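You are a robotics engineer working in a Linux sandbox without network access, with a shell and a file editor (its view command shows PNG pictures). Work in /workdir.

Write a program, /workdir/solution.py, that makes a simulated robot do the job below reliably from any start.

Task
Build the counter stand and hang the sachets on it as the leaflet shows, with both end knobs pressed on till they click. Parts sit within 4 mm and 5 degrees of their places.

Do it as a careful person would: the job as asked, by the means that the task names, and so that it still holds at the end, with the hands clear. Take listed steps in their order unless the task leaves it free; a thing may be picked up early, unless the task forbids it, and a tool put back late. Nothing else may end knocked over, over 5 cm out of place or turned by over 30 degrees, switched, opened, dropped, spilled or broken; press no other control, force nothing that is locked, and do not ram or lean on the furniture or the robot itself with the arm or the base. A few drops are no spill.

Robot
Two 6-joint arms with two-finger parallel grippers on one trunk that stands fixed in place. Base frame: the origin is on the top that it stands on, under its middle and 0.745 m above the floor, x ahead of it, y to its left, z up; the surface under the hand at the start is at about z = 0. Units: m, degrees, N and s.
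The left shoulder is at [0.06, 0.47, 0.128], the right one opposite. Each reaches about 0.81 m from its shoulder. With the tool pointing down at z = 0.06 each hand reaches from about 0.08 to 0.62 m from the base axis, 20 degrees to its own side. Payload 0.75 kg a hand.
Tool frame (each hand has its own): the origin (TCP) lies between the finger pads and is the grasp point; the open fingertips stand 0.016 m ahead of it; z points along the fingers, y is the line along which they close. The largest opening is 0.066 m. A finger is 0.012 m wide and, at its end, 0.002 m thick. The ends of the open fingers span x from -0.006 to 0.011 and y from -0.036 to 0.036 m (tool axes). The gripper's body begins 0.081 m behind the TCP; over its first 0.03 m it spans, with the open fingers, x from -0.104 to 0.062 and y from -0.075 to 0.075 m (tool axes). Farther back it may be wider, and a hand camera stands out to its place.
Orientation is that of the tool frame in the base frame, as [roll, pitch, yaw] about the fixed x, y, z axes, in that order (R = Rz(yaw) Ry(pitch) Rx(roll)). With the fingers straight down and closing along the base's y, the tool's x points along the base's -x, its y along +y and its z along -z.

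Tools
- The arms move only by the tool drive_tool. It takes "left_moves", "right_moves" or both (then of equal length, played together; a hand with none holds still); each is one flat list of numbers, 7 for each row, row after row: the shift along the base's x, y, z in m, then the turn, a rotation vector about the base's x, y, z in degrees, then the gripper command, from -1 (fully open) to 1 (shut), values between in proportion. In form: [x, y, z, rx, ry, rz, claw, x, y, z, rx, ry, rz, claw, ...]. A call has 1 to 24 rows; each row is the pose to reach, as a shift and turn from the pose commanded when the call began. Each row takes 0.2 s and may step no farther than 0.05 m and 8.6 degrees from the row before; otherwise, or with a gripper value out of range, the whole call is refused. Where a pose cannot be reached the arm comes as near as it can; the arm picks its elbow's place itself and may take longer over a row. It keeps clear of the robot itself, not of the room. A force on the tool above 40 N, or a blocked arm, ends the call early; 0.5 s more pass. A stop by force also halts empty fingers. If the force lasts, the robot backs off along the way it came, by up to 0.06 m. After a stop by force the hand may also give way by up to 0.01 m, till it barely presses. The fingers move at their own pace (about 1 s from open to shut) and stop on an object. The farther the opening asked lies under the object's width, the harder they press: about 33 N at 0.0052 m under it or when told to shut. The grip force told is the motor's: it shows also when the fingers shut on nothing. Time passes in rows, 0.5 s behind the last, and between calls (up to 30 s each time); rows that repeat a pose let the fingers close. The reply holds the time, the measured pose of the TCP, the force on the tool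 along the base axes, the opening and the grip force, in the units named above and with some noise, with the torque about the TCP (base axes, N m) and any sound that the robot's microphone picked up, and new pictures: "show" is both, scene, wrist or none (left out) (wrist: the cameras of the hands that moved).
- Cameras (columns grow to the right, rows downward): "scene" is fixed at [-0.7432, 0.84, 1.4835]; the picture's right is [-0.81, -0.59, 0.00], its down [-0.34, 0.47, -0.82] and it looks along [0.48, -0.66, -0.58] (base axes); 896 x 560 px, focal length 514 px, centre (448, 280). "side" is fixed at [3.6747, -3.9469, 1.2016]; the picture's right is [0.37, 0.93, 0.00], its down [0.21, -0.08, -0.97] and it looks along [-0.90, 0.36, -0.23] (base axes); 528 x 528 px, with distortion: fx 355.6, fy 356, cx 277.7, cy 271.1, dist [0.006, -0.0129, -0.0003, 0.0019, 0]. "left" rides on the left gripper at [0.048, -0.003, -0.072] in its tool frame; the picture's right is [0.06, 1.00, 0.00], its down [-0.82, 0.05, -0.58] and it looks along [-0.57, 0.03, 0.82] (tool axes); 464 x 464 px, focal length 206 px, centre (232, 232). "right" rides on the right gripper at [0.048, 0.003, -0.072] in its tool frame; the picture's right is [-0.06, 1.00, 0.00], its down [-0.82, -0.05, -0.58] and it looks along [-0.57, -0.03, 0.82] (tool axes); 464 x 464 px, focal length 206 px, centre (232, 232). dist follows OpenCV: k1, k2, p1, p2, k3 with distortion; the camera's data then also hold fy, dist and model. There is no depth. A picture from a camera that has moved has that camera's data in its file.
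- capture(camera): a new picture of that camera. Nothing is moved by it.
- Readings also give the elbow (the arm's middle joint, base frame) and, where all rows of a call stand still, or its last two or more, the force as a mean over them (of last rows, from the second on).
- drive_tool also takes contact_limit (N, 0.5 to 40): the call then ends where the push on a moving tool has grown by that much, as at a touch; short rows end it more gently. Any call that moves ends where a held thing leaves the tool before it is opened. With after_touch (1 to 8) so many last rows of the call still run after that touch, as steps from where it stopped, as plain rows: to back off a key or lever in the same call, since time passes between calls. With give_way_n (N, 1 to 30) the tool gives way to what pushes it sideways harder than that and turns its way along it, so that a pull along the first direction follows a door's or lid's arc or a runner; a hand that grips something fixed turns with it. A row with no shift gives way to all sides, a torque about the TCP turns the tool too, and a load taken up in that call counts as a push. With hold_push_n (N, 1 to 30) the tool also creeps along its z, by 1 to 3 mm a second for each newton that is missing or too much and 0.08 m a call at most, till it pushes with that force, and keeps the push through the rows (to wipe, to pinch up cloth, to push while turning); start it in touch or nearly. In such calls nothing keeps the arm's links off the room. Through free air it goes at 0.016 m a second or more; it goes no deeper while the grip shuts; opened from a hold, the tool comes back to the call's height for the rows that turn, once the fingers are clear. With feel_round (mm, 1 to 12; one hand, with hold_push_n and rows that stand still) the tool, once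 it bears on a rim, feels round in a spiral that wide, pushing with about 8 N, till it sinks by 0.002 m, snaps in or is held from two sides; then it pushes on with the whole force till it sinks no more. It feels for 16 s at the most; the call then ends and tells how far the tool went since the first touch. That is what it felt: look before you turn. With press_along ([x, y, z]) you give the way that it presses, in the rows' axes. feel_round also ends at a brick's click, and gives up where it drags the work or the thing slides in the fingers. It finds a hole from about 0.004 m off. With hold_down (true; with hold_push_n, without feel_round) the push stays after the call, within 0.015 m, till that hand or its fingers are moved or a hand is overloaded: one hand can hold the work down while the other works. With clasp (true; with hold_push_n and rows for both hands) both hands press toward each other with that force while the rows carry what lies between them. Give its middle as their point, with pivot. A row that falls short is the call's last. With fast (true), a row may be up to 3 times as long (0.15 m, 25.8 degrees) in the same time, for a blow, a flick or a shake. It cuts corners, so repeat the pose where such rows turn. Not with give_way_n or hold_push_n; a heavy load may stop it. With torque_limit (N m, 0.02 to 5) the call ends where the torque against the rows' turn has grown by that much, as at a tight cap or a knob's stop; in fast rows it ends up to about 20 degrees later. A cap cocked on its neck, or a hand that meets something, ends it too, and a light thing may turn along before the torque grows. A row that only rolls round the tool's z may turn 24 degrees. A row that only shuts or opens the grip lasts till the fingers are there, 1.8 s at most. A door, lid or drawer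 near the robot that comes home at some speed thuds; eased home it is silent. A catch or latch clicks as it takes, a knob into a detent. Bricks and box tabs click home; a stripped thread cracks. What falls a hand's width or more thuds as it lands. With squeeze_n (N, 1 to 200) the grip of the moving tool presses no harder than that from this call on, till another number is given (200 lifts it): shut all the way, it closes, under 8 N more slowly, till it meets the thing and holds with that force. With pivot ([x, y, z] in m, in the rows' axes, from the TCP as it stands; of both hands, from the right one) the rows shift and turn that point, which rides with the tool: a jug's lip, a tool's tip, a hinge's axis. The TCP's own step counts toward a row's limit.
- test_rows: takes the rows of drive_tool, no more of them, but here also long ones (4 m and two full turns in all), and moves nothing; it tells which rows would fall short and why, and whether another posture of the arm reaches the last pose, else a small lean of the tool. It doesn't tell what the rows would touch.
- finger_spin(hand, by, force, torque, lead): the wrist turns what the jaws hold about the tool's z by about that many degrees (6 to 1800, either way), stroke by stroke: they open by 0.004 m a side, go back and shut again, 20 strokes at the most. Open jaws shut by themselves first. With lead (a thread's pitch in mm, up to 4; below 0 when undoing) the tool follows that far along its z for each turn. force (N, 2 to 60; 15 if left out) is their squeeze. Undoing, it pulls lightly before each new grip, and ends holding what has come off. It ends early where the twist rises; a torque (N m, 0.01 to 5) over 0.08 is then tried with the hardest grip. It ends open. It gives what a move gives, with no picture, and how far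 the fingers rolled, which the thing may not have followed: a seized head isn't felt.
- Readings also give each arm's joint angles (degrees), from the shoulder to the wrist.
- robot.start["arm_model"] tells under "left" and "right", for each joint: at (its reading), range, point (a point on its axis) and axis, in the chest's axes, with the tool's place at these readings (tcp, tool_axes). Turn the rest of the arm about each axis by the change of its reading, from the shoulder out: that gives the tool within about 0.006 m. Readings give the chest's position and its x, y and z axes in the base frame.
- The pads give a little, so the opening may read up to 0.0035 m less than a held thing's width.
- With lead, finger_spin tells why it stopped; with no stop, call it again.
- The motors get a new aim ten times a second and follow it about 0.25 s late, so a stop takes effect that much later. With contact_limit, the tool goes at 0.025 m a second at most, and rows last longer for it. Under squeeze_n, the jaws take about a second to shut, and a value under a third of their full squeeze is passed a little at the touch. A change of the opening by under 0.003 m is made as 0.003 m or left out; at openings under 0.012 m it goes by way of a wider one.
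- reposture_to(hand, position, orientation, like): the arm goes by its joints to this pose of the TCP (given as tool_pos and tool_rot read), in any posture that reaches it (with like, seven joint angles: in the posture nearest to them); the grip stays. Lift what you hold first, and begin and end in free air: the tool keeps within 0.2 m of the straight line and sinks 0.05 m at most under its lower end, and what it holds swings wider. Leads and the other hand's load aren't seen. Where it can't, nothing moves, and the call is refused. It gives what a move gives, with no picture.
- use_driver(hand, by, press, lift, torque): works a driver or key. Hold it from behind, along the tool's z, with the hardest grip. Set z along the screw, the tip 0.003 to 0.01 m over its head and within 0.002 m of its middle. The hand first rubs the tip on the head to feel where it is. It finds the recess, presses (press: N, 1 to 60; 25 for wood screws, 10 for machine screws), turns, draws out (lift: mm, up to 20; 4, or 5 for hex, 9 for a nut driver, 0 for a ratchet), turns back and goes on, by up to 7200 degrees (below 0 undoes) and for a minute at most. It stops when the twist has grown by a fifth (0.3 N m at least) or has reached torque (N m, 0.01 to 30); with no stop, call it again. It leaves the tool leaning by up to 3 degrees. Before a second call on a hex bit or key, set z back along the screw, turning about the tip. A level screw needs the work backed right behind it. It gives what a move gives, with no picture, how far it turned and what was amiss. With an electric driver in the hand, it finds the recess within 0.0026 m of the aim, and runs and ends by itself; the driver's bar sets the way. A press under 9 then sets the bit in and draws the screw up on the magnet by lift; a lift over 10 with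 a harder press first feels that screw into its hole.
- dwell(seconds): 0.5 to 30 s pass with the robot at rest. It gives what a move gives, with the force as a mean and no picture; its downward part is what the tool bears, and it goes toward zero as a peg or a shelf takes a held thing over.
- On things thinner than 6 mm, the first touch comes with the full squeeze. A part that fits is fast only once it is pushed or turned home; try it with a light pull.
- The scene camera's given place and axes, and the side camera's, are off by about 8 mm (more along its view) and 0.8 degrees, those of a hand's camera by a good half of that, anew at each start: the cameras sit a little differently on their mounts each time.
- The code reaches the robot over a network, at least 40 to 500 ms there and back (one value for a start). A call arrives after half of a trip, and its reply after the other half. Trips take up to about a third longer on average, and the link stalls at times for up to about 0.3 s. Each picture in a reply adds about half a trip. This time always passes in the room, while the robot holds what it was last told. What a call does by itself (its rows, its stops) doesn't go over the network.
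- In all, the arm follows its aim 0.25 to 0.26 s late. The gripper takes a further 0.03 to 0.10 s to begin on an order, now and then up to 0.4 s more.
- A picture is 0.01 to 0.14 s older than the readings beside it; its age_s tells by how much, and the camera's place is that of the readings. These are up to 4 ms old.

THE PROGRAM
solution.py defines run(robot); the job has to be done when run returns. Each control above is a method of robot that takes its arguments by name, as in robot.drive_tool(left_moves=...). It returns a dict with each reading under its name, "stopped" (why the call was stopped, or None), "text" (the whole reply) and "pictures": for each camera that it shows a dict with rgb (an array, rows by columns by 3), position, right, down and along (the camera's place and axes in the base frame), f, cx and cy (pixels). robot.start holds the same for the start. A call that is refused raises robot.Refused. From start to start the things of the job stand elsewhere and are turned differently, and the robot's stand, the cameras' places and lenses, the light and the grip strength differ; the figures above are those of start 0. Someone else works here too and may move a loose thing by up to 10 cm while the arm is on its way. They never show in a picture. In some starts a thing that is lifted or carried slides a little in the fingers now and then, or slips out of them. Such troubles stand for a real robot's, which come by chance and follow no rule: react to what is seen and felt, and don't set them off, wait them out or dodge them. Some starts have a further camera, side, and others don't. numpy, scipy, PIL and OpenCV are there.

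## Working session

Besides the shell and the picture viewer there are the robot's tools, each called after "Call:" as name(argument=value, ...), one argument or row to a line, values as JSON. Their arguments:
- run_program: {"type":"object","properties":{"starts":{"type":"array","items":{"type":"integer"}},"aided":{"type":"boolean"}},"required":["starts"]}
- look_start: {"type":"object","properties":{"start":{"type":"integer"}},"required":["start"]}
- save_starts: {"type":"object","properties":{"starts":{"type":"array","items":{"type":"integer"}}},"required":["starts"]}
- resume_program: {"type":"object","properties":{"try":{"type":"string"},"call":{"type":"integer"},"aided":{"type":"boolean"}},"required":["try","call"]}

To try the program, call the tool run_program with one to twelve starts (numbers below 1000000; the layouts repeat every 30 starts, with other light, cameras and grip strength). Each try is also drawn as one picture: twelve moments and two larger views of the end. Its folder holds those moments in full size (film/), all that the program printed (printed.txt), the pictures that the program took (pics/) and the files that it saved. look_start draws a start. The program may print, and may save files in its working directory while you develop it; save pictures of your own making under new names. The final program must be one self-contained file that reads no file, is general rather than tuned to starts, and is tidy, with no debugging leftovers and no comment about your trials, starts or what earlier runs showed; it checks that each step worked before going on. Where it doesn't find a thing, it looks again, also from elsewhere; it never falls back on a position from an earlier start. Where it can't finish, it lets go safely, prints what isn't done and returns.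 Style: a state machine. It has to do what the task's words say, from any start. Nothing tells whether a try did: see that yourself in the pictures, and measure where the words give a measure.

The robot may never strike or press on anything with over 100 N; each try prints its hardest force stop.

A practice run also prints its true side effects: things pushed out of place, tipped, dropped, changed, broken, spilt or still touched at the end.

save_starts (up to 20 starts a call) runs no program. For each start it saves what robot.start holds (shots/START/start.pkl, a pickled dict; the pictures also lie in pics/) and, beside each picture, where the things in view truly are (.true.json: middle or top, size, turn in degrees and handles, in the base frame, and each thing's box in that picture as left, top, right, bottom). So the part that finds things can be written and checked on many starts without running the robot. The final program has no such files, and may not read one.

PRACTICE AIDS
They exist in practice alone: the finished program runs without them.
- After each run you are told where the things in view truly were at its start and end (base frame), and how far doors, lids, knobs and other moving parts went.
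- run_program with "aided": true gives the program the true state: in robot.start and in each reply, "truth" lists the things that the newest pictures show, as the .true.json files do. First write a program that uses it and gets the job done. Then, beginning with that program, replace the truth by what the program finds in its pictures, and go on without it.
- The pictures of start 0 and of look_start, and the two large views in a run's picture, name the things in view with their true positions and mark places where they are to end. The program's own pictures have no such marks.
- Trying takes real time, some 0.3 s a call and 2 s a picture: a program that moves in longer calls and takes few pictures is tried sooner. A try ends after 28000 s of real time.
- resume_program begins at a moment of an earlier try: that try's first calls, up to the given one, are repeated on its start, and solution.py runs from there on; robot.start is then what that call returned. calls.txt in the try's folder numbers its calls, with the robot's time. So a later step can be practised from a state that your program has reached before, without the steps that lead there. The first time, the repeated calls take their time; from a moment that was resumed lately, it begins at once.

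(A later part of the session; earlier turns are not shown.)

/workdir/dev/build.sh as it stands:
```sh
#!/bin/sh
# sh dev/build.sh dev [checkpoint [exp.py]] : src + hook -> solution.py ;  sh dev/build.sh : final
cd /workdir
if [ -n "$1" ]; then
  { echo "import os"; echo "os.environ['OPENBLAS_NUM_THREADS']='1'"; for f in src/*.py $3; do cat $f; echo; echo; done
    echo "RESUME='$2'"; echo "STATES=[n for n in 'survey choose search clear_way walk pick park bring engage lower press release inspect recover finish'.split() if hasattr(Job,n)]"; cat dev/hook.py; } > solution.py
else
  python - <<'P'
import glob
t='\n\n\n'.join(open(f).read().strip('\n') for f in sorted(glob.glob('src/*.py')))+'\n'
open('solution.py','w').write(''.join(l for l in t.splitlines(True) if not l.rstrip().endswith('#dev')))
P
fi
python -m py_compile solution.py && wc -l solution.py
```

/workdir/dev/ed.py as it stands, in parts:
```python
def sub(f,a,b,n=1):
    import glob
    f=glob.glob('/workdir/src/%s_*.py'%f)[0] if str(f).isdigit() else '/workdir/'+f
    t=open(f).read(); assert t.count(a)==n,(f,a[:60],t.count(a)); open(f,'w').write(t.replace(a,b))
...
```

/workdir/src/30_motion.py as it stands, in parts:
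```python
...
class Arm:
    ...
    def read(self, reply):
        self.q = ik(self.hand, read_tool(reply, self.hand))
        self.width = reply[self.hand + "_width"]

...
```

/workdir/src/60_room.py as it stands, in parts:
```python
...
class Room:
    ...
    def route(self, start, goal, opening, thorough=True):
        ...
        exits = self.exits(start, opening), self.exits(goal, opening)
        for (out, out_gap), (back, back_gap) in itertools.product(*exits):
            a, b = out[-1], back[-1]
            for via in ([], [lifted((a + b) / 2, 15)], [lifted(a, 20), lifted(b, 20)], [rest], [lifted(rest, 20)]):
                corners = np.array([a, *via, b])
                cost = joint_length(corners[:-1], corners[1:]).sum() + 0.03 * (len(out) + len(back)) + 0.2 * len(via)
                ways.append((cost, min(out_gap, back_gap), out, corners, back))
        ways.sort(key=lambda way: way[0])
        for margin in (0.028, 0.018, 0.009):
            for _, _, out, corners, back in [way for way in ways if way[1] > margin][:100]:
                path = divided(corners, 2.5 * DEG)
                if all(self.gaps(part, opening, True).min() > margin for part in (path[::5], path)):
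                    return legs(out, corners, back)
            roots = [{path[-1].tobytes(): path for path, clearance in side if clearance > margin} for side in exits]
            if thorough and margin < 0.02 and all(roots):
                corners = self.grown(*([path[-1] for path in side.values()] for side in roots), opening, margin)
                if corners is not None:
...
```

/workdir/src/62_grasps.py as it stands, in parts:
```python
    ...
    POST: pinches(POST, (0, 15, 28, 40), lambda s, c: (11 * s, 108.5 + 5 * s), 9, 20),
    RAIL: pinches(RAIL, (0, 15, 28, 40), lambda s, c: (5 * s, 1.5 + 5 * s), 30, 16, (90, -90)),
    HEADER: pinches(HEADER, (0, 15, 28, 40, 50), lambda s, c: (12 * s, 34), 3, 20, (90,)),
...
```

```bash
cd /workdir && cat src/55_detect.py; cat dev/dry.py; cat dev/hook.py; cat dev/lg.sh
```

```text
# ----------------------------------------------------------------------------
# Finding things.  The views vote on the paint of each cell above the bench;
# shapes are tried on the votes, and the likely ones are fitted to the edges.
# ----------------------------------------------------------------------------
CELL, LEVEL, PAD = 4 * MM, 7 * MM, 64
GRID_LOW, GRID_SIZE = np.array([-0.06, -0.72, 0.003]), np.array([186, 361, 22])
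VOTED = ("red", "orange", "yellow", "green", "blue", "purple", "black", "grey", "chrome", "white", "wood")
KIT = ((TRAY, "white", 2), (FOOT, "grey", 1), (RAIL, "red", 2), (HEADER, "yellow", 1),
       (SACHET, "orange", 2), (SACHET, "green", 2), (SACHET, "blue", 2), (SACHET, "purple", 2),
       (POST, "black", 2), (POST, "chrome", 2), (KNOB, "gold", 2))
RESTS = {TRAY: [0], FOOT: [0], RAIL: [0], HEADER: [0, 100], SACHET: [0, 91], POST: [0, 90], KNOB: [0, 90]}   # tilts


def solids(things):
    return [thing for thing in things if thing.shape is not TRAY]


def clear_pixels(view, known=()):
    """Where the picture shows something below the camera that is neither a hand nor a known thing."""
    height, width = view.rgb.shape[:2]
    rays = view.rays(np.mgrid[0:width:8, 0:height:8].T.reshape(-1, 2) + 3.5)
    clear = (rays[:, 2] < -0.15) & ~hidden(view, view.eye + rays)
    clear = cv2.erode(clear.astype(np.uint8).reshape(math.ceil(height / 8), -1), np.ones((2, 2), np.uint8))
    clear = np.ascontiguousarray(np.kron(clear, np.ones((8, 8), np.uint8))[:height, :width])
    for thing in solids(known):
        for piece in thing.shape.pieces:
            pixels, depth = view.project(apply(thing.T, piece))
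            if depth.min() > 0.02:
                hull = cv2.convexHull(np.rint(pixels).astype(np.int32))
                cv2.polylines(cv2.fillConvexPoly(clear, hull, 0), [hull], True, 0, 3)
    return clear


def cell_of(points):
    return np.rint((points - GRID_LOW) / (CELL, CELL, LEVEL)).astype(int)


def flattened(view, image, z, fine=1, flags=cv2.INTER_NEAREST):
    """An image of the view, laid on the grid's plane at height z, with `fine` pixels to a cell."""
    K = np.array([[view.f, 0, view.centre[0]], [0, view.f, view.centre[1]], [0, 0, 1]]) @ view.R.T
    H = K @ np.column_stack([CELL / fine * EY, CELL / fine * EX, np.r_[GRID_LOW[:2], z] - view.eye])
    return cv2.warpPerspective(image, H, tuple(fine * GRID_SIZE[1::-1]), flags=flags | cv2.WARP_INVERSE_MAP)


SPOTS = GRID_LOW[:2] + CELL * np.moveaxis(np.indices(GRID_SIZE[:2]), 0, -1)       # x and y of each column
ROBOT_FEET = (norm(SPOTS) < 0.05) | (norm(np.abs(SPOTS) - SHOULDER["left"][:2]) < 0.1) | (SPOTS[..., 0] < 0.02)


class Votes:
    """For each cell, the share of the views that see each paint there."""

    def __init__(self, views, known=()):
        self.views, self.clear = views, [clear_pixels(view, known) for view in views]
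        tally = np.zeros((GRID_SIZE[2], GRID_SIZE[0], GRID_SIZE[1], 3), np.int32)      # a byte for each paint
        for view, clear in zip(views, self.clear):
            hsv = to_hsv(view.rgb * (view.gain / 255))
            marks = np.dstack([4 * likeness(paint, hsv) + 0.5 for paint in VOTED] + [np.full(hsv.shape[:2], 4)])
            marks = np.ascontiguousarray(marks.astype(np.uint8) * clear[..., None]).view(np.int32)
            for level, z in enumerate(GRID_LOW[2] + LEVEL * np.arange(GRID_SIZE[2])):
                if z < view.eye[2] - 0.02:
                    tally[level] += flattened(view, marks, z)
        self.tally = tally.view(np.uint8).transpose(1, 2, 0, 3)

    def share(self, paint):
        paint = "yellow" if paint == "gold" else paint
        return self.tally[..., VOTED.index(paint)] / (self.tally[..., -1] + np.float32(3))

    @functools.lru_cache(4)
    def rings(self, z, radius):
        """For each column, how well a level ring around it lies on the edges."""
        lines, count = 0, 1.0
        for view, clear in zip(self.views, self.clear):
            image = flattened(view, np.log(view.rgb * view.gain + 60), z, 2, cv2.INTER_LINEAR)
            seen = cv2.erode(flattened(view, clear, z, 2), np.ones((3, 3), np.uint8)) * (z < view.eye[2] - 0.05)
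            slope = cv2.Sobel(image, -1, 1, 0) + 1j * cv2.Sobel(image, -1, 0, 1)
            lines, count = lines + seen * np.sum(slope ** 2, 2) / (np.sum(np.abs(slope) ** 2, 2) + 0.4), count + seen
        around = (np.arange(-12, 13) + 1j * np.arange(-12, 13)[:, None]) * CELL / 2
        kernel = np.exp(-((np.abs(around) - radius) / (2 * MM)) ** 2 + 2j * np.angle(around))
        score = sum(cv2.filter2D(part(lines / count), -1, part(kernel)) for part in (np.real, np.imag))
        return ndimage.maximum_filter(score, 2)[::2, ::2] / np.abs(kernel).sum()


def resting(shape, tilt):
    """The shape's pose when it lies tilted so on z = 0, with its middle over the origin."""
    T = pose(R=axis_rot(1, tilt * DEG))
    lowest = 0 if tilt == 0 else apply(T, shape.corners)[:, 2].min()
    return shifted(T, -np.r_[apply(T, shape.middle)[:2], lowest])


@functools.lru_cache(None)
def template(shape, tilt):
    """Points on a resting shape's paint, and points of free air around it."""
    T, draw = resting(shape, tilt), np.random.default_rng(0)
    painted = shape.depth(shape.cloud)[:len(shape.painted_planes)].min(0) < 0.5 * MM
    inner = apply(T, shape.cloud[painted])
    inner = inner[inner[:, 2] > min(5 * MM, inner[:, 2].mean())]
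    count = round(60 + 12000 * shape.radius ** 2)
    around = inner[draw.integers(len(inner), size=60 * count)] + draw.normal(size=(60 * count, 3)) * (0.012, 0.012, 0.004)
    around = around[around[:, 2] < inner[:, 2].max() + (6 * MM if shape.radius < 0.1 else 0)]
    around = around[(cKDTree(apply(T, shape.cloud)).query(around)[0] > 7 * MM) & (around[:, 2] > 0)
                    & (shape.depth(apply(inv(T), around)).min(0) > 0)]
    return inner[draw.choice(len(inner), count)], around[:count]


def peaks(scores, spots, most, apart):
    """Indices of the highest scores that lie well apart."""
    scores, found = scores.copy(), []
    while len(found) < most and len(scores) and scores.max() > 0.06:
        found.append(scores.argmax())
        scores[norm(spots - spots[found[-1]]) < apart] = 0
    return found


def proposals(votes, shape, colour, tilt, where, ground, most):
    """The likeliest poses of a thing that rests with a tilt."""
    if shape is POST and tilt == 0:
        scores = np.maximum(*(votes.rings(base + POST_SHOULDER - MM, 15 * MM) for base in (0, TRAY_TOP)))[where]
        return [pose(np.r_[SPOTS[where][i], ground[where][i]]) for i in peaks(scores, SPOTS[where], most, 0.025)]
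    share = votes.share(colour)
    if colour == "white":
        share = share - 0.5 * votes.share("wood")
    if colour == "chrome":
        share = share + votes.share("white") * (cv2.dilate(ground, disc(0.012)) == 0)[..., None]
    share = np.pad(share, ((PAD, PAD), (PAD, PAD), (0, 4)))
    steps, flat = np.array(share.strides) // share.itemsize, share.ravel()
    stride = 3 if shape is TRAY else 2 if shape.radius > 0.1 else 1
    inner, around = template(shape, tilt)
    level = cell_of(np.median(inner, 0))[2]
    near = ndimage.maximum_filter(share[PAD:-PAD, PAD:-PAD, level:level + 2].max(2), 11 if shape is RAIL else 3) * where
    cells = np.argwhere(near[::stride, ::stride] > 0.25) * stride
    cells = cells[np.argsort(-near[tuple(cells.T)])[:5000]]
    spots, bases = SPOTS[tuple(cells.T)], ground[tuple(cells.T)]
    origin = (cells + PAD) @ steps[:2] + np.rint(bases / LEVEL).astype(int)
    turns = 1 if tilt == 0 and shape.symmetry == ROUND else 60 if stride > 1 else 24
    yaws = np.arange(turns // (2 if tilt == 0 and shape.symmetry == 2 else 1)) * 2 * math.pi / turns

    def mean(points, yaw):
        offsets = cell_of(points @ axis_rot(2, yaw).T + GRID_LOW * (1, 1, 0)) @ steps
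        return flat[origin[:, None] + offsets].mean(1)

    scores = np.array([mean(inner, yaw) - 0.8 * mean(around, yaw) for yaw in yaws])
    return [flat_pose(*spots[i], bases[i], yaws[scores[:, i].argmax()]) @ resting(shape, tilt)
            for i in peaks(scores.max(0), spots, most, 0.25 if shape is TRAY else min(0.4 * shape.radius + 0.01, 0.03))]


def best_views(thing, views, most=7):
    """The views that show the thing largest, from as many sides as can be."""
    points = apply(thing.T, thing.shape.cloud[::len(thing.shape.cloud) // 24])
    sights = np.array([thing.middle - view.eye for view in views])
    worth = np.array([np.mean(view.inside(*view.project(points), 6) & ~hidden(view, points)) for view in views])
    worth, chosen = worth / np.maximum(norm(sights), 0.15), []
    while len(chosen) < most and worth.max() > 0.3:
        chosen.append(worth.argmax())
        worth = worth * (1 - 0.5 * np.maximum(unit(sights) @ unit(sights[chosen[-1]]), 0) ** 16)
        worth[chosen] = 0
    return [views[i] for i in chosen]


def end_for_end(shape, T):
    """The pose with the paint in the same place, but turned half round."""
    paint = np.vstack(shape.pieces[:len(shape.painted_planes)])
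    return turned(T, axis_rot(2, math.pi), apply(T, (paint.min(0) + paint.max(0)) / 2))


def overlap(a, b):
    """The share of the smaller thing that lies within the other."""
    a, b = sorted((a, b), key=lambda thing: thing.shape.radius)
    if norm(a.middle - b.middle) > a.shape.radius + b.shape.radius:
        return 0.0
    return np.mean(b.shape.depth(apply(inv(b.T) @ a.T, a.shape.cloud[::5])).min(0) < 2 * MM)


def loose_freedom(shape, reach=1.0, rest=1.0):
    """How a loose thing may lie otherwise than believed: `reach` is for its place, `rest` for its height and tilt."""
    tilt = (1.0 if shape.radius > 0.1 else 4.0) * DEG
    return freedom(4 * MM * reach, 3 * MM * rest, tilt * rest, reach * min(4 * MM / shape.radius, 15 * DEG))


def ground_map(things):
    return np.maximum(*(top * covered([thing for thing in things if thing.shape is shape and not thing.lost])
                        for shape, top in ((TRAY, TRAY_TOP), (FOOT, FOOT_TOP))))


def on_map(grid, points):
    cells = np.clip(cell_of(points)[..., :2], 0, GRID_SIZE[:2] - 1)
    return grid[cells[..., 0], cells[..., 1]]


def plausible(thing, where, ground):
    """Whether the thing lies on the bench, neither sunk into it nor afloat."""
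    cloud = thing.cloud()[::3]
    height = np.percentile(cloud[:, 2] - on_map(ground, cloud), 2)
    return on_map(where, cloud).mean() > 0.8 and -6 * MM < height < 16 * MM


def detect(votes, shape, colour, count, known, where):
    """Up to `count` things of a kind besides the known ones, each with a score."""
    ground, solid = ground_map(known), solids(known)
    ground *= shape is not TRAY
    tried, vacant = [], where & ~covered([thing for thing in solid if thing.shape in (RAIL, HEADER, POST)])
    vacant &= cv2.erode(where.astype(np.uint8), disc(0.024 if shape is POST else 0.008)) > 0
    for tilt, base in itertools.product(RESTS[shape], np.unique(ground)):
        most = count + {POST: 5, SACHET: 2, TRAY: 0}.get(shape, 1)
        for T in proposals(votes, shape, colour, tilt, vacant & (ground == base), ground, most):
            thing = Thing(shape, colour, T)
            if any(overlap(thing, other) > 0.4 for other in solid):
                continue
            views = best_views(thing, votes.views)
            turns, free = 6 if shape is SACHET and tilt == 0 else 1, loose_freedom(shape)
            fits = [fit(thing, T @ flat_pose(0, 0, 0, math.pi * k / turns), views, free, solid) for k in range(turns)]
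            best = max(fits, key=lambda f: f.score)
            again = [best.T] if tilt == 0 and shape.symmetry != 1 else [best.T, end_for_end(shape, best.T)]
            best = max([best] + [fit(thing, T, views, loose_freedom(shape), solid) for T in again], key=lambda f: f.score)
            thing.T = best.T
            if plausible(thing, where, ground):
                match = paint_match(thing, best.T, views, solid)
                thing.dbg = (best.score, match)  #dev
                tried.append((best.score * best.count / (best.count + 15) * min(1, match / (0.27 if shape is SACHET else 0.5)) ** 2, thing))
    found = []
    for score, thing in sorted(tried, key=lambda t: -t[0]):
        if len(found) < count and all(overlap(thing, other) < 0.25 for other in [*solid, *(f[1] for f in found)]):
            found.append((score, thing))
    return found


def edge_terms(things, views, known):
    """What the things' outlines say about the arm parameters, with the things' own poses left free."""
    size = len(ArmModel.SIGMA)
    H, g = np.zeros((2 * size, 2 * size)), np.zeros(2 * size)
    jacobians = np.zeros((len(views), 6, 2 * size))
    for jacobian, view in zip(jacobians, views):
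        at = HANDS.index(view.hand) * size
        jacobian[:, at:at + size] = camera_jacobian(view)
    eyes, steps = np.array([view.eye for view in views]), []
    for thing in things:
        trace = Trace(thing, thing.T, views, known, 6, most=60)
        if trace.count < 20:
            continue
        weight, miss = trace.match(np.zeros(6), 2.0)
        weight *= 0.25 / (1 + (miss / 1.2) ** 2)
        across, turning = trace.J[:, :3], trace.J[:, 3:]
        by_camera = -np.hstack([across, turning + np.cross(trace.about - eyes[trace.owner], across)])
        A = np.hstack([(by_camera[:, None] @ jacobians[trace.owner])[:, 0], trace.J])
        base = thing.T[2, 3] - TRAY_TOP * (thing.T[2, 3] > TRAY_TOP / 2 and thing.shape not in (TRAY, FOOT))
        level = thing.shape in (TRAY, FOOT, RAIL) and thing.T[2, 2] > math.cos(1.5 * DEG)
        off = np.r_[0, 0, base, np.cross(EZ, thing.T[:3, 2])] * level
        prior = np.r_[0.02, 0.02, [0.4 * MM, 0.1 * DEG, 0.1 * DEG] if level else [0.02, 0.2, 0.2], 0.2] ** -2.0
        full, slope = A.T * weight @ A, -A.T @ (weight * miss)
        own, mixed = np.linalg.inv(full[-6:, -6:] + np.diag(prior)), full[:-6, -6:]
        own_slope = slope[-6:] + prior * off
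        H += full[:-6, :-6] - mixed @ own @ mixed.T
        g += slope[:-6] - mixed @ own @ own_slope
        steps.append((thing, trace.about, -own @ own_slope, -own @ mixed.T))
    return (H, g), steps


def refine(bundle, things, rounds):
    """Fits the arm models to the features and to the things' outlines together."""
    def parameters():
        return np.concatenate([bundle.models[hand].params for hand in HANDS])

    for _ in range(rounds):
        extra, steps = edge_terms(things, bundle.views, things)
        before = parameters()
        bundle.step(0.7, extra)
        for thing, about, own, by_arms in steps:
            thing.T = nudged(thing.T, own + by_arms @ (parameters() - before), about)


def disc(radius):
    size = 2 * round(radius / CELL) + 1
    return cv2.getStructuringElement(cv2.MORPH_ELLIPSE, (size, size))


def covered(things, margin=0.0):
    """Which columns lie under or within `margin` of the things."""
    mask = np.zeros(GRID_SIZE[:2], np.uint8)
    for thing in things:
        corners = (apply(thing.T, thing.shape.corners)[:, :2] - GRID_LOW[:2]) / CELL
        cv2.fillConvexPoly(mask, cv2.convexHull(np.rint(corners[:, ::-1]).astype(np.int32)), 1)
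    return cv2.dilate(mask, disc(margin)) > 0


def worktop(votes, things):
    """The columns over the bench top and the trays, where loose things can be."""
    bare = (votes.share("wood")[..., 0] > 0.4) | covered(things, CELL) | ROBOT_FEET
    bare = cv2.morphologyEx(bare.astype(np.uint8), cv2.MORPH_OPEN, disc(0.008))
    labels = ndimage.label(cv2.morphologyEx(bare, cv2.MORPH_CLOSE, disc(0.07)))[0]
    return (labels == np.bincount(labels[labels > 0]).argmax()) & ~ROBOT_FEET
# kinematic dry run of the planner on cached layouts:  python dev/dry.py [-v] S...
exec(open('/workdir/dev/u.py').read())
VERB='-v' in sys.argv
def fake_job(s):
    m,V,th,D=detected(s)
    class R: start=pickle.load(open('/workdir/shots/0/start.pkl','rb')); Refused=KeyError
    job=Job(R); b=job.bench
    for h,a in job.arms.items(): a.model=m[h]; a.q=survey_joints(h,*SURVEY[-1]); a.adrift=False
    b.things=th; b.where=D['where']; b.fixtures=fixtures(b.where,D['points'][D['err']<.6]); job.rows=0
    def play(commands,**k): job.rows+=len(next(iter(commands.values())))+4
    def follow(rows,free=True,**k):
        play(rows)
        for h,r in rows.items(): job.arms[h].q=r[-1]; job.arms[h].width=job.arms[h].opening if not job.arms[h].held else job.arms[h].width
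    job.rig.follow=follow; job.sought=lambda:[]
    return job,V
def lean(T): return angle(T[:3,2],-EZ)/DEG
def dry(s):
    job,V=fake_job(s); state=job.choose; out=[]; t0=time.time(); rig=job.rig; n=0
    try:
      while state!=job.finish:
        n+=1
        if '-f' in sys.argv and job.places[0].thing: break
        if n>90: raise Trouble('endless')
        if state==job.walk:
            foot=job.foot(); p=job.swing; job.swings+=1
            job.approach(p.hand,.031,shifted(p.path[0]@p.grasp.G,HOVER*EZ),*(p.path@p.grasp.G))
            foot.T=p.path[-1]; job.arms[p.hand].q=job.arms[p.hand].model.joints(shifted(foot.T@p.grasp.G,HOVER*EZ))
            out.append('slide%s(%.1f %d,%d,%d)'%(p.hand[0],p.cost,*foot.T[:2,3]/MM,yaw_of(-foot.T[:3,0])/DEG)); state=job.choose
        elif state==job.pick:
            c=job.carry; a=job.arms[c.hand]; g=c.grasp
            out.append('%s%s%s%s:%.1f'%(c.hand[0].upper(),c.thing.shape.kind[0],'' if c.thing.upright else '_','' if c.place else '>(%d,%d)'%tuple(c.goal[:2,3]*100),c.cost))
            if VERB: print(c.thing,c.place,c.hand,'lean',round(lean(g.G)),'cost %.1f'%c.cost,'%.0fs'%(time.time()-t0))
            job.approach(c.hand,g.opening,shifted(c.stance@g.G,HOVER*EZ),c.stance@g.G)
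            a.held,a.grasp,a.grip,a.width=c.thing,g,inv(g.G),g.width; a.opening=0
            if c.place:
                job.sense=lambda *k:None; job.bring()
                if not job.watched: out[-1]+='!W'
                c.place.thing=c.thing
            else: job.approach(c.hand,0,shifted(c.goal,HOVER*EZ)@g.G,c.goal@g.G); c.thing.parked+=1
            c.thing.T=c.goal; a.held=None; a.width=a.opening=g.opening
            a.q=a.model.joints(shifted(c.goal@g.G,HOVER*c.goal[:3,:3]@g.back)); state=job.choose
        else: state=state()
      [job.rest(h) for h in HANDS]
      if job.vacant(): raise Trouble('undone %s'%job.vacant()[0])
    except Trouble as t: out.append('## '+str(t))
    short=[o for o in out if VERB or '>' in o or '#' in o or '!' in o or 'slide' in o or float(o.split(':')[1])>3.5]
    print(s,'n%d %ds cpu%d'%(len(out),job.rows*.2,time.time()-t0),*short,flush=True)
    return job,V
if "-k" in sys.argv: Planner.foot_path=lambda self,foot: np.array([flat_pose(*foot.T[:2,3],0,yaw_of(foot.T[:3,0]))]*2)
if __name__=="__main__":
    for s in [int(a) for a in sys.argv[1:] if a[0]!="-"]: dry(s)
# dev only: logging, overlay shots, checkpoints
import pickle as _pk, time as _tm, traceback as _tb, builtins as _bi
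_S = dict(calls=0, t=0.0, shots=0, t0=_tm.time(), views=[])
def _fmt(a):
    if isinstance(a, (list, np.ndarray)) and len(a) and not isinstance(np.ravel(a)[0], str): return '[' + ' '.join('%.1f' % x for x in np.ravel(a)) + ']'
    if isinstance(a, (float, np.floating)): return '%.2f' % a
    return str(a)
def LOG(*a):
    with open('log.txt', 'a') as f: f.write('%d %.0f ' % (_S['calls'], _S['t']) + ' '.join(map(_fmt, a)) + '\n')
def print(*a): LOG('PRINT', *a); _bi.print(_S['calls'], *[str(x)[:150] for x in a])
class _P(_pk.Pickler):
    def persistent_id(s, o):
        if isinstance(o, Shape): return ('shape', o.kind)
        if isinstance(o, type) and globals().get(o.__name__) is o and o.__module__ == Shape.__module__: return ('cls', o.__name__)
        if isinstance(o, _Rec): return ('robot', 0)
class _U(_pk.Unpickler):
    def persistent_load(s, p):
        if p[0] == 'shape': return globals()[p[1].upper()]
        return globals()[p[1]] if p[0] == 'cls' else _S.get('robot')
def SHOT(job, views, target):
    _S['shots'] += 1; os.makedirs('s', exist_ok=True)
    with open('s/%d.pkl' % _S['calls'], 'wb') as f:
        _P(f).dump(dict(views=views, target=np.array(target), things=_S['job'].bench.things, carry=_S['job'].carry, grips={h: (a.grip, a.held) for h, a in _S['job'].arms.items()}))
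class _Rec:
    def __init__(s, robot): s._r = robot; s.Refused = robot.Refused; s.start = robot.start
    def __getattr__(s, n):
        def f(**k):
            r = getattr(s._r, n)(**k); _S['calls'] += 1; _S['t'] = r.get('time', _S['t'])
            extra = [l for l in r['text'].split('\n') if not l.startswith(('time', 'left', 'right', 'chest'))] if n != 'capture' else []
            extra = [l for l in extra if 'stops so far' not in l]
            if _S.get('forces') and n != 'capture': LOG('F', *[x for h in HANDS for x in (h[0], np.array(r[h + '_contact_force']), r[h + '_width'] / MM)])
            if extra: LOG('REPLY', n, *extra)
            _S['reply'] = r
            return r
        return f
def _wrap(name):
    f = getattr(Job, name)
    def g(self):
        _S['job'] = self
        if name not in ('choose', 'clear_way') or True:
            os.makedirs('c', exist_ok=True)
            if name != 'survey' and not os.path.exists('c/%d.pkl' % _S['calls']):
                with open('c/%d.pkl' % _S['calls'], 'wb') as o: _P(o).dump((self, name, _S['calls']))
        c = self.carry
        LOG('==', name, *((c.hand, c.thing, c.place or c.goal[:2, 3] / MM, 'lean', round(angle(c.grasp.G[:3, 2], -EZ) / DEG), 'cost', c.cost) if name == 'pick' else ()))
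        return f(self)
    setattr(Job, name, g)
for _n in STATES: _wrap(_n)
_learn = Arm.learn
def _l(self, goal):
    with open('err.txt', 'a') as f: f.write('%d %s %s\n' % (_S['calls'], self.hand, ' '.join('%.3f' % x for x in np.r_[self.way, (goal - self.q) / DEG, self.trim[[0, 2]].ravel() / DEG, goal / DEG, (fk(self.hand, self.q) - fk(self.hand, goal))[:3, 3] / MM])))
    _learn(self, goal)
Arm.learn = _l
def _renew(job):
    new = leaflet(); old = job.places
    for n, o in zip(new, old): n.thing = o.thing
    if job.carry and job.carry.place: job.carry = job.carry._replace(place=new[old.index(job.carry.place)])
    job.places = new
    class R: start = _pk.load(open('/workdir/shots/0/start.pkl', 'rb')); Refused = KeyError
    fresh = Job(R)
    for a, b in ((job, fresh), (job.bench, fresh.bench), (job.rig, fresh.rig), (job.planner, fresh.planner), *[(job.arms[h], fresh.arms[h]) for h in HANDS], *[(t, Thing(t.shape, t.colour, t.T)) for t in job.bench.things]):
        for k, v in vars(b).items(): vars(a).setdefault(k, v)
Job.MOST_TROUBLES = 7
def run(robot):
    robot = _S['robot'] = _Rec(robot)
    try:
        if RESUME and robot.start['time'] > 0:
            best = min(RESUME.split(','), key=lambda p: sum(np.abs(a.q - ik(h, read_tool(robot.start, h))).sum() for h, a in _U(open(p, 'rb')).load()[0].arms.items())) if ',' in RESUME else RESUME
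            job, name, _S['calls'] = _U(open(best, 'rb')).load(); job.troubles = 0; LOG('resumed', best); _renew(job)
            job.run(getattr(job, name))
        else:
            job = Job(robot); job.run(job.survey)
    except Exception:
        LOG('CRASH', _tb.format_exc()); _bi.print('CRASH', _tb.format_exc()[-300:])
    LOG('END real', _tm.time() - _S['t0'], 'cpu', _tm.process_time())
#!/bin/sh
# sh dev/lg.sh RUN S [from call] : short log
awk -v f=${3:-0} '$1>=f || $1+0==0 && f==0' /workdir/runs/$1_start$2/log.txt | grep -v "find\| sight\|== choose\|== clear\|  saw\|fused\|  aligned\|== bring\|== engage\|== lower\|== park\|== walk" | cut -c1-${4:-170} | awk '{ if ($3=="poised"||$3=="entry"||$3=="home"||$3=="left"||$3=="grip") {c=$1; $1="";$2=""; printf "%s%s;", ($3=="poised"?"":" "c), $0} else printf "\n%s", $0 } END {print ""}' | sed 's/  */ /g; s/poised/p/g'
```

```bash
cd /workdir && cat dev/ed.py && python - <<'E'
exec(open('dev/ed.py').read())
sub(62,"lambda s, c: (5 * s, 1.5 + 5 * s), 30, 16, (90, -90))","lambda s, c: (5 * s, 1.5 + 5 * s), 30, 10, (90, -90))")
E
(seq 0 29 | xargs -P2 -n1 python dev/dry.py > /tmp/dry.txt 2>&1); sort -n /tmp/dry.txt | cut -c1-330
```

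```text
def sub(f,a,b,n=1):
    import glob
    f=glob.glob('/workdir/src/%s_*.py'%f)[0] if str(f).isdigit() else '/workdir/'+f
    t=open(f).read(); assert t.count(a)==n,(f,a[:60],t.count(a)); open(f,'w').write(t.replace(a,b))
def between(f,a,z,b):
    "replace from a up to (not including) z"
    import glob
    f=glob.glob('/workdir/src/%s_*.py'%f)[0] if str(f).isdigit() else '/workdir/'+f
    t=open(f).read(); assert t.count(a)==1,(f,a,t.count(a)); i=t.index(a); j=t.index(z,i+len(a)) if z else len(t); open(f,'w').write(t[:i]+b+t[j:])
0 n21 347s cpu25 Ls_>(8,10):0.6 slider(5.2 280,-67,66) slidel(3.7 339,-25,34) Rs_>(8,-14):1.8 slider(2.2 275,-67,0) Rk>(12,-31):0.2 ## no way was found to do step 8, yellow header
1 n24 416s cpu31 slidel(6.1 331,95,72) Rs_>(11,-22):1.4 slidel(4.2 258,-16,10) slidel(1.6 281,-20,0) Ls>(10,-11):3.6 Lk>(12,-13):2.5 Rk>(12,9):2.3
2 n7 52s cpu11 Rs>(18,-35):0.1 slider(7.0 356,-66,87) slider(6.5 385,-17,62) Rp>(12,-31):0.0 slider(4.0 294,-114,0) ## no way was found to do step 2, black post
3 n26 445s cpu35 Ls_>(17,21):0.8 slidel(12.4 398,107,72) Rs>(16,-24):0.0 slidel(9.5 303,-13,0) slider(10.5 240,-15,-28) slidel(3.5 217,2,-15) slider(2.5 251,7,0) Rk>(9,12):2.5 Lk>(9,-10):2.3
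4 n26 448s cpu32 slider(9.1 273,-9,-50) Rp>(7,-23):0.0 slider(6.5 310,-27,-32) Ls_>(7,20):0.3 slidel(3.6 249,10,0) Rs_>(7,-8):4.2 Rs_>(10,-14):4.7 Rk>(9,12):2.2 Lk>(9,-10):2.5
5 n14 226s cpu17 slidel(10.8 379,-50,151) slider(9.8 344,75,90) Rs>(16,-31):0.0 slidel(5.7 255,-86,0) Ls>(7,-14):3.4 ## no way was found to do step 5, chrome post
6 n27 424s cpu33 slider(13.0 408,-2,73) Rp>(16,-34):0.0 Rs>(12,-27):0.1 slider(11.0 313,-126,0) slider(12.0 250,-128,-28) slider(4.4 232,-123,-36) slidel(3.5 209,-100,-21) slider(2.5 259,-96,0) Ls>(7,-18):3.6 Lk>(10,-21):3.1
7 n22 401s cpu30 slider(6.6 369,-97,-72) Rp_>(8,10):0.3 slider(5.2 275,22,0) Ls_>(7,13):5.2 Rk>(12,13):2.3 Lk_:4.3
8 n24 463s cpu42 slidel(5.5 364,80,65) slidel(3.4 271,-23,0) Rh>(14,-23):1.5 Ls>(7,-7):3.3 Ls_>(10,10):4.0 Lk>(11,-14):2.5 Rk_>(9,10):3.6
9 n23 413s cpu27 slider(7.1 379,-141,-69) Lp>(12,17):0.0 slider(4.7 285,-27,0) Ls>(10,-12):3.3 Lk>(13,-14):2.6 Rk>(12,8):2.4
10 n20 360s cpu26 slidel(6.6 333,-31,-84) slidel(5.0 240,115,0) Rh>(38,7):1.0
11 n24 398s cpu28 Rp_>(8,-17):0.3 slider(6.4 343,-203,-71) Lp_>(16,14):0.5 slider(4.3 249,-84,0) Rs_>(7,-15):3.6 Ls>(7,-17):3.5 Lk>(9,-19):2.9
12 n23 388s cpu33 Lp_>(7,9):0.5 slider(6.0 279,-85,92) slider(4.8 341,-2,45) slider(2.8 262,-65,0) Ls>(8,-15):3.5 Lk>(10,-17):2.8
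13 n26 452s cpu35 Ls_>(8,10):2.3 Rs_>(16,-24):0.7 slider(4.5 382,-15,-13) slidel(3.5 314,0,18) slider(1.7 277,-16,0) Rr>(11,-13):5.3 Ls_>(12,7):4.1 Lk>(12,-13):2.4 Rk>(12,10):2.2
14 n21 388s cpu31 slider(7.5 393,-155,-50) slider(4.9 293,-79,7) Ls_>(10,4):3.6 Lk>(15,-19):3.0
15 n24 424s cpu29 Rs_>(11,13):1.9 slider(4.9 355,-189,-65) slider(3.3 262,-84,0) Rs_>(8,-9):3.9 Ls>(8,-17):3.5 Ls_>(8,4):3.7 Ls_>(10,4):7.1
16 n30 474s cpu45 slider(7.6 394,-161,-54) Lp>(11,5):0.0 slider(6.1 374,-125,-36) slider(4.8 389,-129,-29) Lp_>(8,-18):0.3 slider(3.7 303,-91,12) slider(2.2 276,-102,0) Lp_>(17,10):5.5 Ls_>(11,-6):3.1 Rs_>(12,-17):3.5 Rs_>(9,-19):6.8 Lk>(12,-21):3.3 Rk_>(11,0):3.1
17 n25 429s cpu24 slider(4.6 392,-4,-13) slidel(3.7 322,11,18) Rp_>(8,-11):0.4 slider(2.2 284,-5,0) Rh>(13,-21):1.5 Ls>(10,-2):3.5 Lk>(12,-12):2.4 Rk>(12,10):2.2
18 n23 398s cpu22 slider(6.0 263,-64,-42) slider(4.2 300,-77,-25) Lr>(31,51):1.5 slidel(2.4 249,-49,0) Ls>(9,-7):3.9 Lk>(9,-16):2.8 ## no clear way was found for the right hand
19 n24 438s cpu23 Ls_>(11,19):0.4 slidel(5.3 408,43,46) slidel(3.8 299,-26,-12) slidel(1.4 273,-15,0) Rh>(13,-23):1.4 Lk>(12,-13):2.4 Rk>(12,10):2.3
20 n25 408s cpu25 Rs_>(12,-15):0.9 slider(12.9 433,-78,-50) slider(8.1 452,-89,-40) Lp>(17,16):0.0 slider(5.0 323,-33,25) slider(2.2 273,-59,0) Ls>(9,-15):3.9 Lk>(12,-17):2.8
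21 n24 418s cpu25 Lp_>(10,6):0.3 slider(4.8 379,-59,-50) slider(3.5 295,13,0) Ls_>(9,4):3.1 Ls_>(12,7):7.1 Rk>(14,12):2.3 Lk>(14,-9):2.4
22 n22 412s cpu24 Rp_>(17,-32):0.5 slidel(6.7 435,-47,47) Ls_>(17,13):0.6 slider(4.5 310,-119,-19) slider(2.2 270,-99,0)
23 n24 364s cpu31 Rk_>(16,-30):1.2 slider(6.2 391,-166,-57) slider(5.0 302,-78,0) slider(3.4 284,-82,-7) Ls_>(12,7):4.8 Ls_>(10,3):4.6 Lk>(11,-19):2.9 ## no clear way was found for the right hand
24 n23 372s cpu24 slider(7.1 408,-124,-47) slider(5.2 434,-136,-34) slider(4.4 319,-90,22) slider(2.4 274,-113,0) Rp:0.0!W Ls>(10,-17):3.6 Lk>(12,-19):3.1
25 n24 439s cpu30 slider(7.1 395,8,-68) slidel(5.5 300,120,0) slider(3.6 285,117,-6) Rh>(14,-13):1.2 Rr>(10,15):2.9 Rs_>(13,6):2.8 Ls_>(10,9):6.9
26 n24 423s cpu25 Lp>(16,24):0.0 slidel(7.7 336,108,76) slidel(6.1 241,-21,0) Rs_>(7,-13):3.6 Ls>(7,-11):3.3 Lk>(8,-13):2.5 Rk>(8,9):2.2
27 n25 453s cpu42 slidel(6.0 408,80,42) slidel(4.2 303,19,-13) slidel(1.8 276,30,0) Ls_>(8,15):3.6 Rh>(14,-21):1.1 Ls_>(8,15):3.7 Rk>(12,14):2.4 Lk>(12,-8):2.4
28 n23 363s cpu21 Rs_>(11,-25):0.6 slider(5.3 283,-83,78) Ls_>(8,6):0.5 slidel(4.0 351,-21,37) slider(2.6 282,-69,0) Lk>(12,-18):2.9 ## no clear way was found for the right hand
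29 n22 401s cpu22 slider(5.6 269,54,75) slider(4.2 222,-48,23) slidel(2.1 275,-51,0) Ls>(9,-14):3.5 Lk>(12,-16):2.8
```

```bash
cd /workdir && cat dev/why.py; python dev/why.py 18 2>&1 | tail -20; sh dev/build.sh dev
```

```text
# why does a route fail in a dry run
exec(open('/workdir/dev/dry.py').read().split('if __name__')[0])
_travel=Job.travel; _rest=Job.rest
def nearest(job,arm,q,width):
    c,r=arm_balls(arm,q[None],width,True); c=c[0]; o=job.arms[other_hand(arm.hand)]
    L=[('fix',job.bench.fixtures),('arm',arm_cloud(o,o.q,o.width))]+[(str(t),t.cloud()) for t in job.bench.present() if t is not arm.held and t is not o.held]
    R=[]
    for n,cl in L:
        d=cKDTree(cl).query(c)[0]-r; k=d.argmin(); R.append((round(d[k]/MM),n,'ball%d/%d'%(k,len(r))))
    return sorted(R)[:2]
def report(job,hand,goal,width):
    arm=job.arms[hand]; o=job.arms[other_hand(hand)]; room=job.bench.room(hand,extra=[arm_cloud(o,o.q,o.width)])
    print('  ',hand,'holds',arm.held,'carry',job.carry and (str(job.carry.thing),str(job.carry.place)))
    for n,q in (('start',arm.q),('goal',goal)):
        print('    ',n,np.round(arm.model.tool(q)[:3,3]/MM),np.round(q/DEG),nearest(job,arm,q,width),'exits',[(len(p),round(g/MM)) for p,g in room.exits(q,width)])
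def travel(self,hand,onward,opening):
    try: return _travel(self,hand,onward,opening)
    except Trouble as t:
        arm=self.arms[hand]
        if 'back' not in str(t): report(self,hand,onward[0],arm.width if arm.held else max(opening,arm.width))
        raise
def rest(self,hand):
    try: return _rest(self,hand)
    except Trouble: report(self,hand,rest_joints(self.arms[hand]),self.arms[hand].width); raise
Job.travel=travel; Job.rest=rest
for s in [int(a) for a in sys.argv[1:] if a[0]!='-']: dry(s)
   right holds gold knob carry ('gold knob', 'step 9, gold knob')
     start [ 249. -388.   81.] [   1.  -14.  140.   21.   69. -126.] [(66, 'fix', 'ball74/105'), (146, 'red rail', 'ball72/105')] exits [(1, 44), (4, 44), (7, 44), (11, 44), (16, 44), (21, 44), (4, 44), (7, 44), (11, 44), (16, 35), (21, 44), (4, 44), (7, 44), (11, 44), (16, 44), (21, 44), (4, 44), (7, 36), (11, 22), (4, 44), (7, 38), (11, 27), (16, 17), (21, 17)]
     goal [249.  63. 301.] [71. 26. 43. -3. 82. -6.] [(3, 'yellow header', 'ball41/105'), (12, 'chrome post', 'ball86/105')] exits [(1, 3), (4, 8)]
18 n23 398s cpu21 slider(6.0 263,-64,-42) slider(4.2 300,-77,-25) Lr>(31,51):1.5 slidel(2.4 249,-49,0) Ls>(9,-7):3.9 Lk>(9,-16):2.8 ## no clear way was found for the right hand
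2684 solution.py
```

```bash
cd /workdir && python - <<'E'
exec(open('dev/ed.py').read())
sub(60,"for margin in (0.028, 0.018, 0.009):","for margin in (0.028, 0.018, 0.009, 0.005)[:3 + thorough]:")
E
for s in 18 23 28; do echo $s; done | xargs -P2 -n1 python dev/dry.py | cut -c1-250; sh dev/build.sh dev
```

```text
18 n23 435s cpu24 slider(6.0 263,-64,-42) slider(4.2 300,-77,-25) Lr>(31,51):1.5 slidel(2.4 249,-49,0) Ls>(9,-7):3.9 Lk>(9,-16):2.8
23 n24 399s cpu37 Rk_>(16,-30):1.2 slider(6.2 391,-166,-57) slider(5.0 302,-78,0) slider(3.4 284,-82,-7) Ls_>(12,7):4.8 Ls_>(10,3):4.6 Lk>(11,-19):2.9
28 n23 406s cpu25 Rs_>(11,-25):0.6 slider(5.3 283,-83,78) Ls_>(8,6):0.5 slidel(4.0 351,-21,37) slider(2.6 282,-69,0) Lk>(12,-18):2.9
2684 solution.py
```

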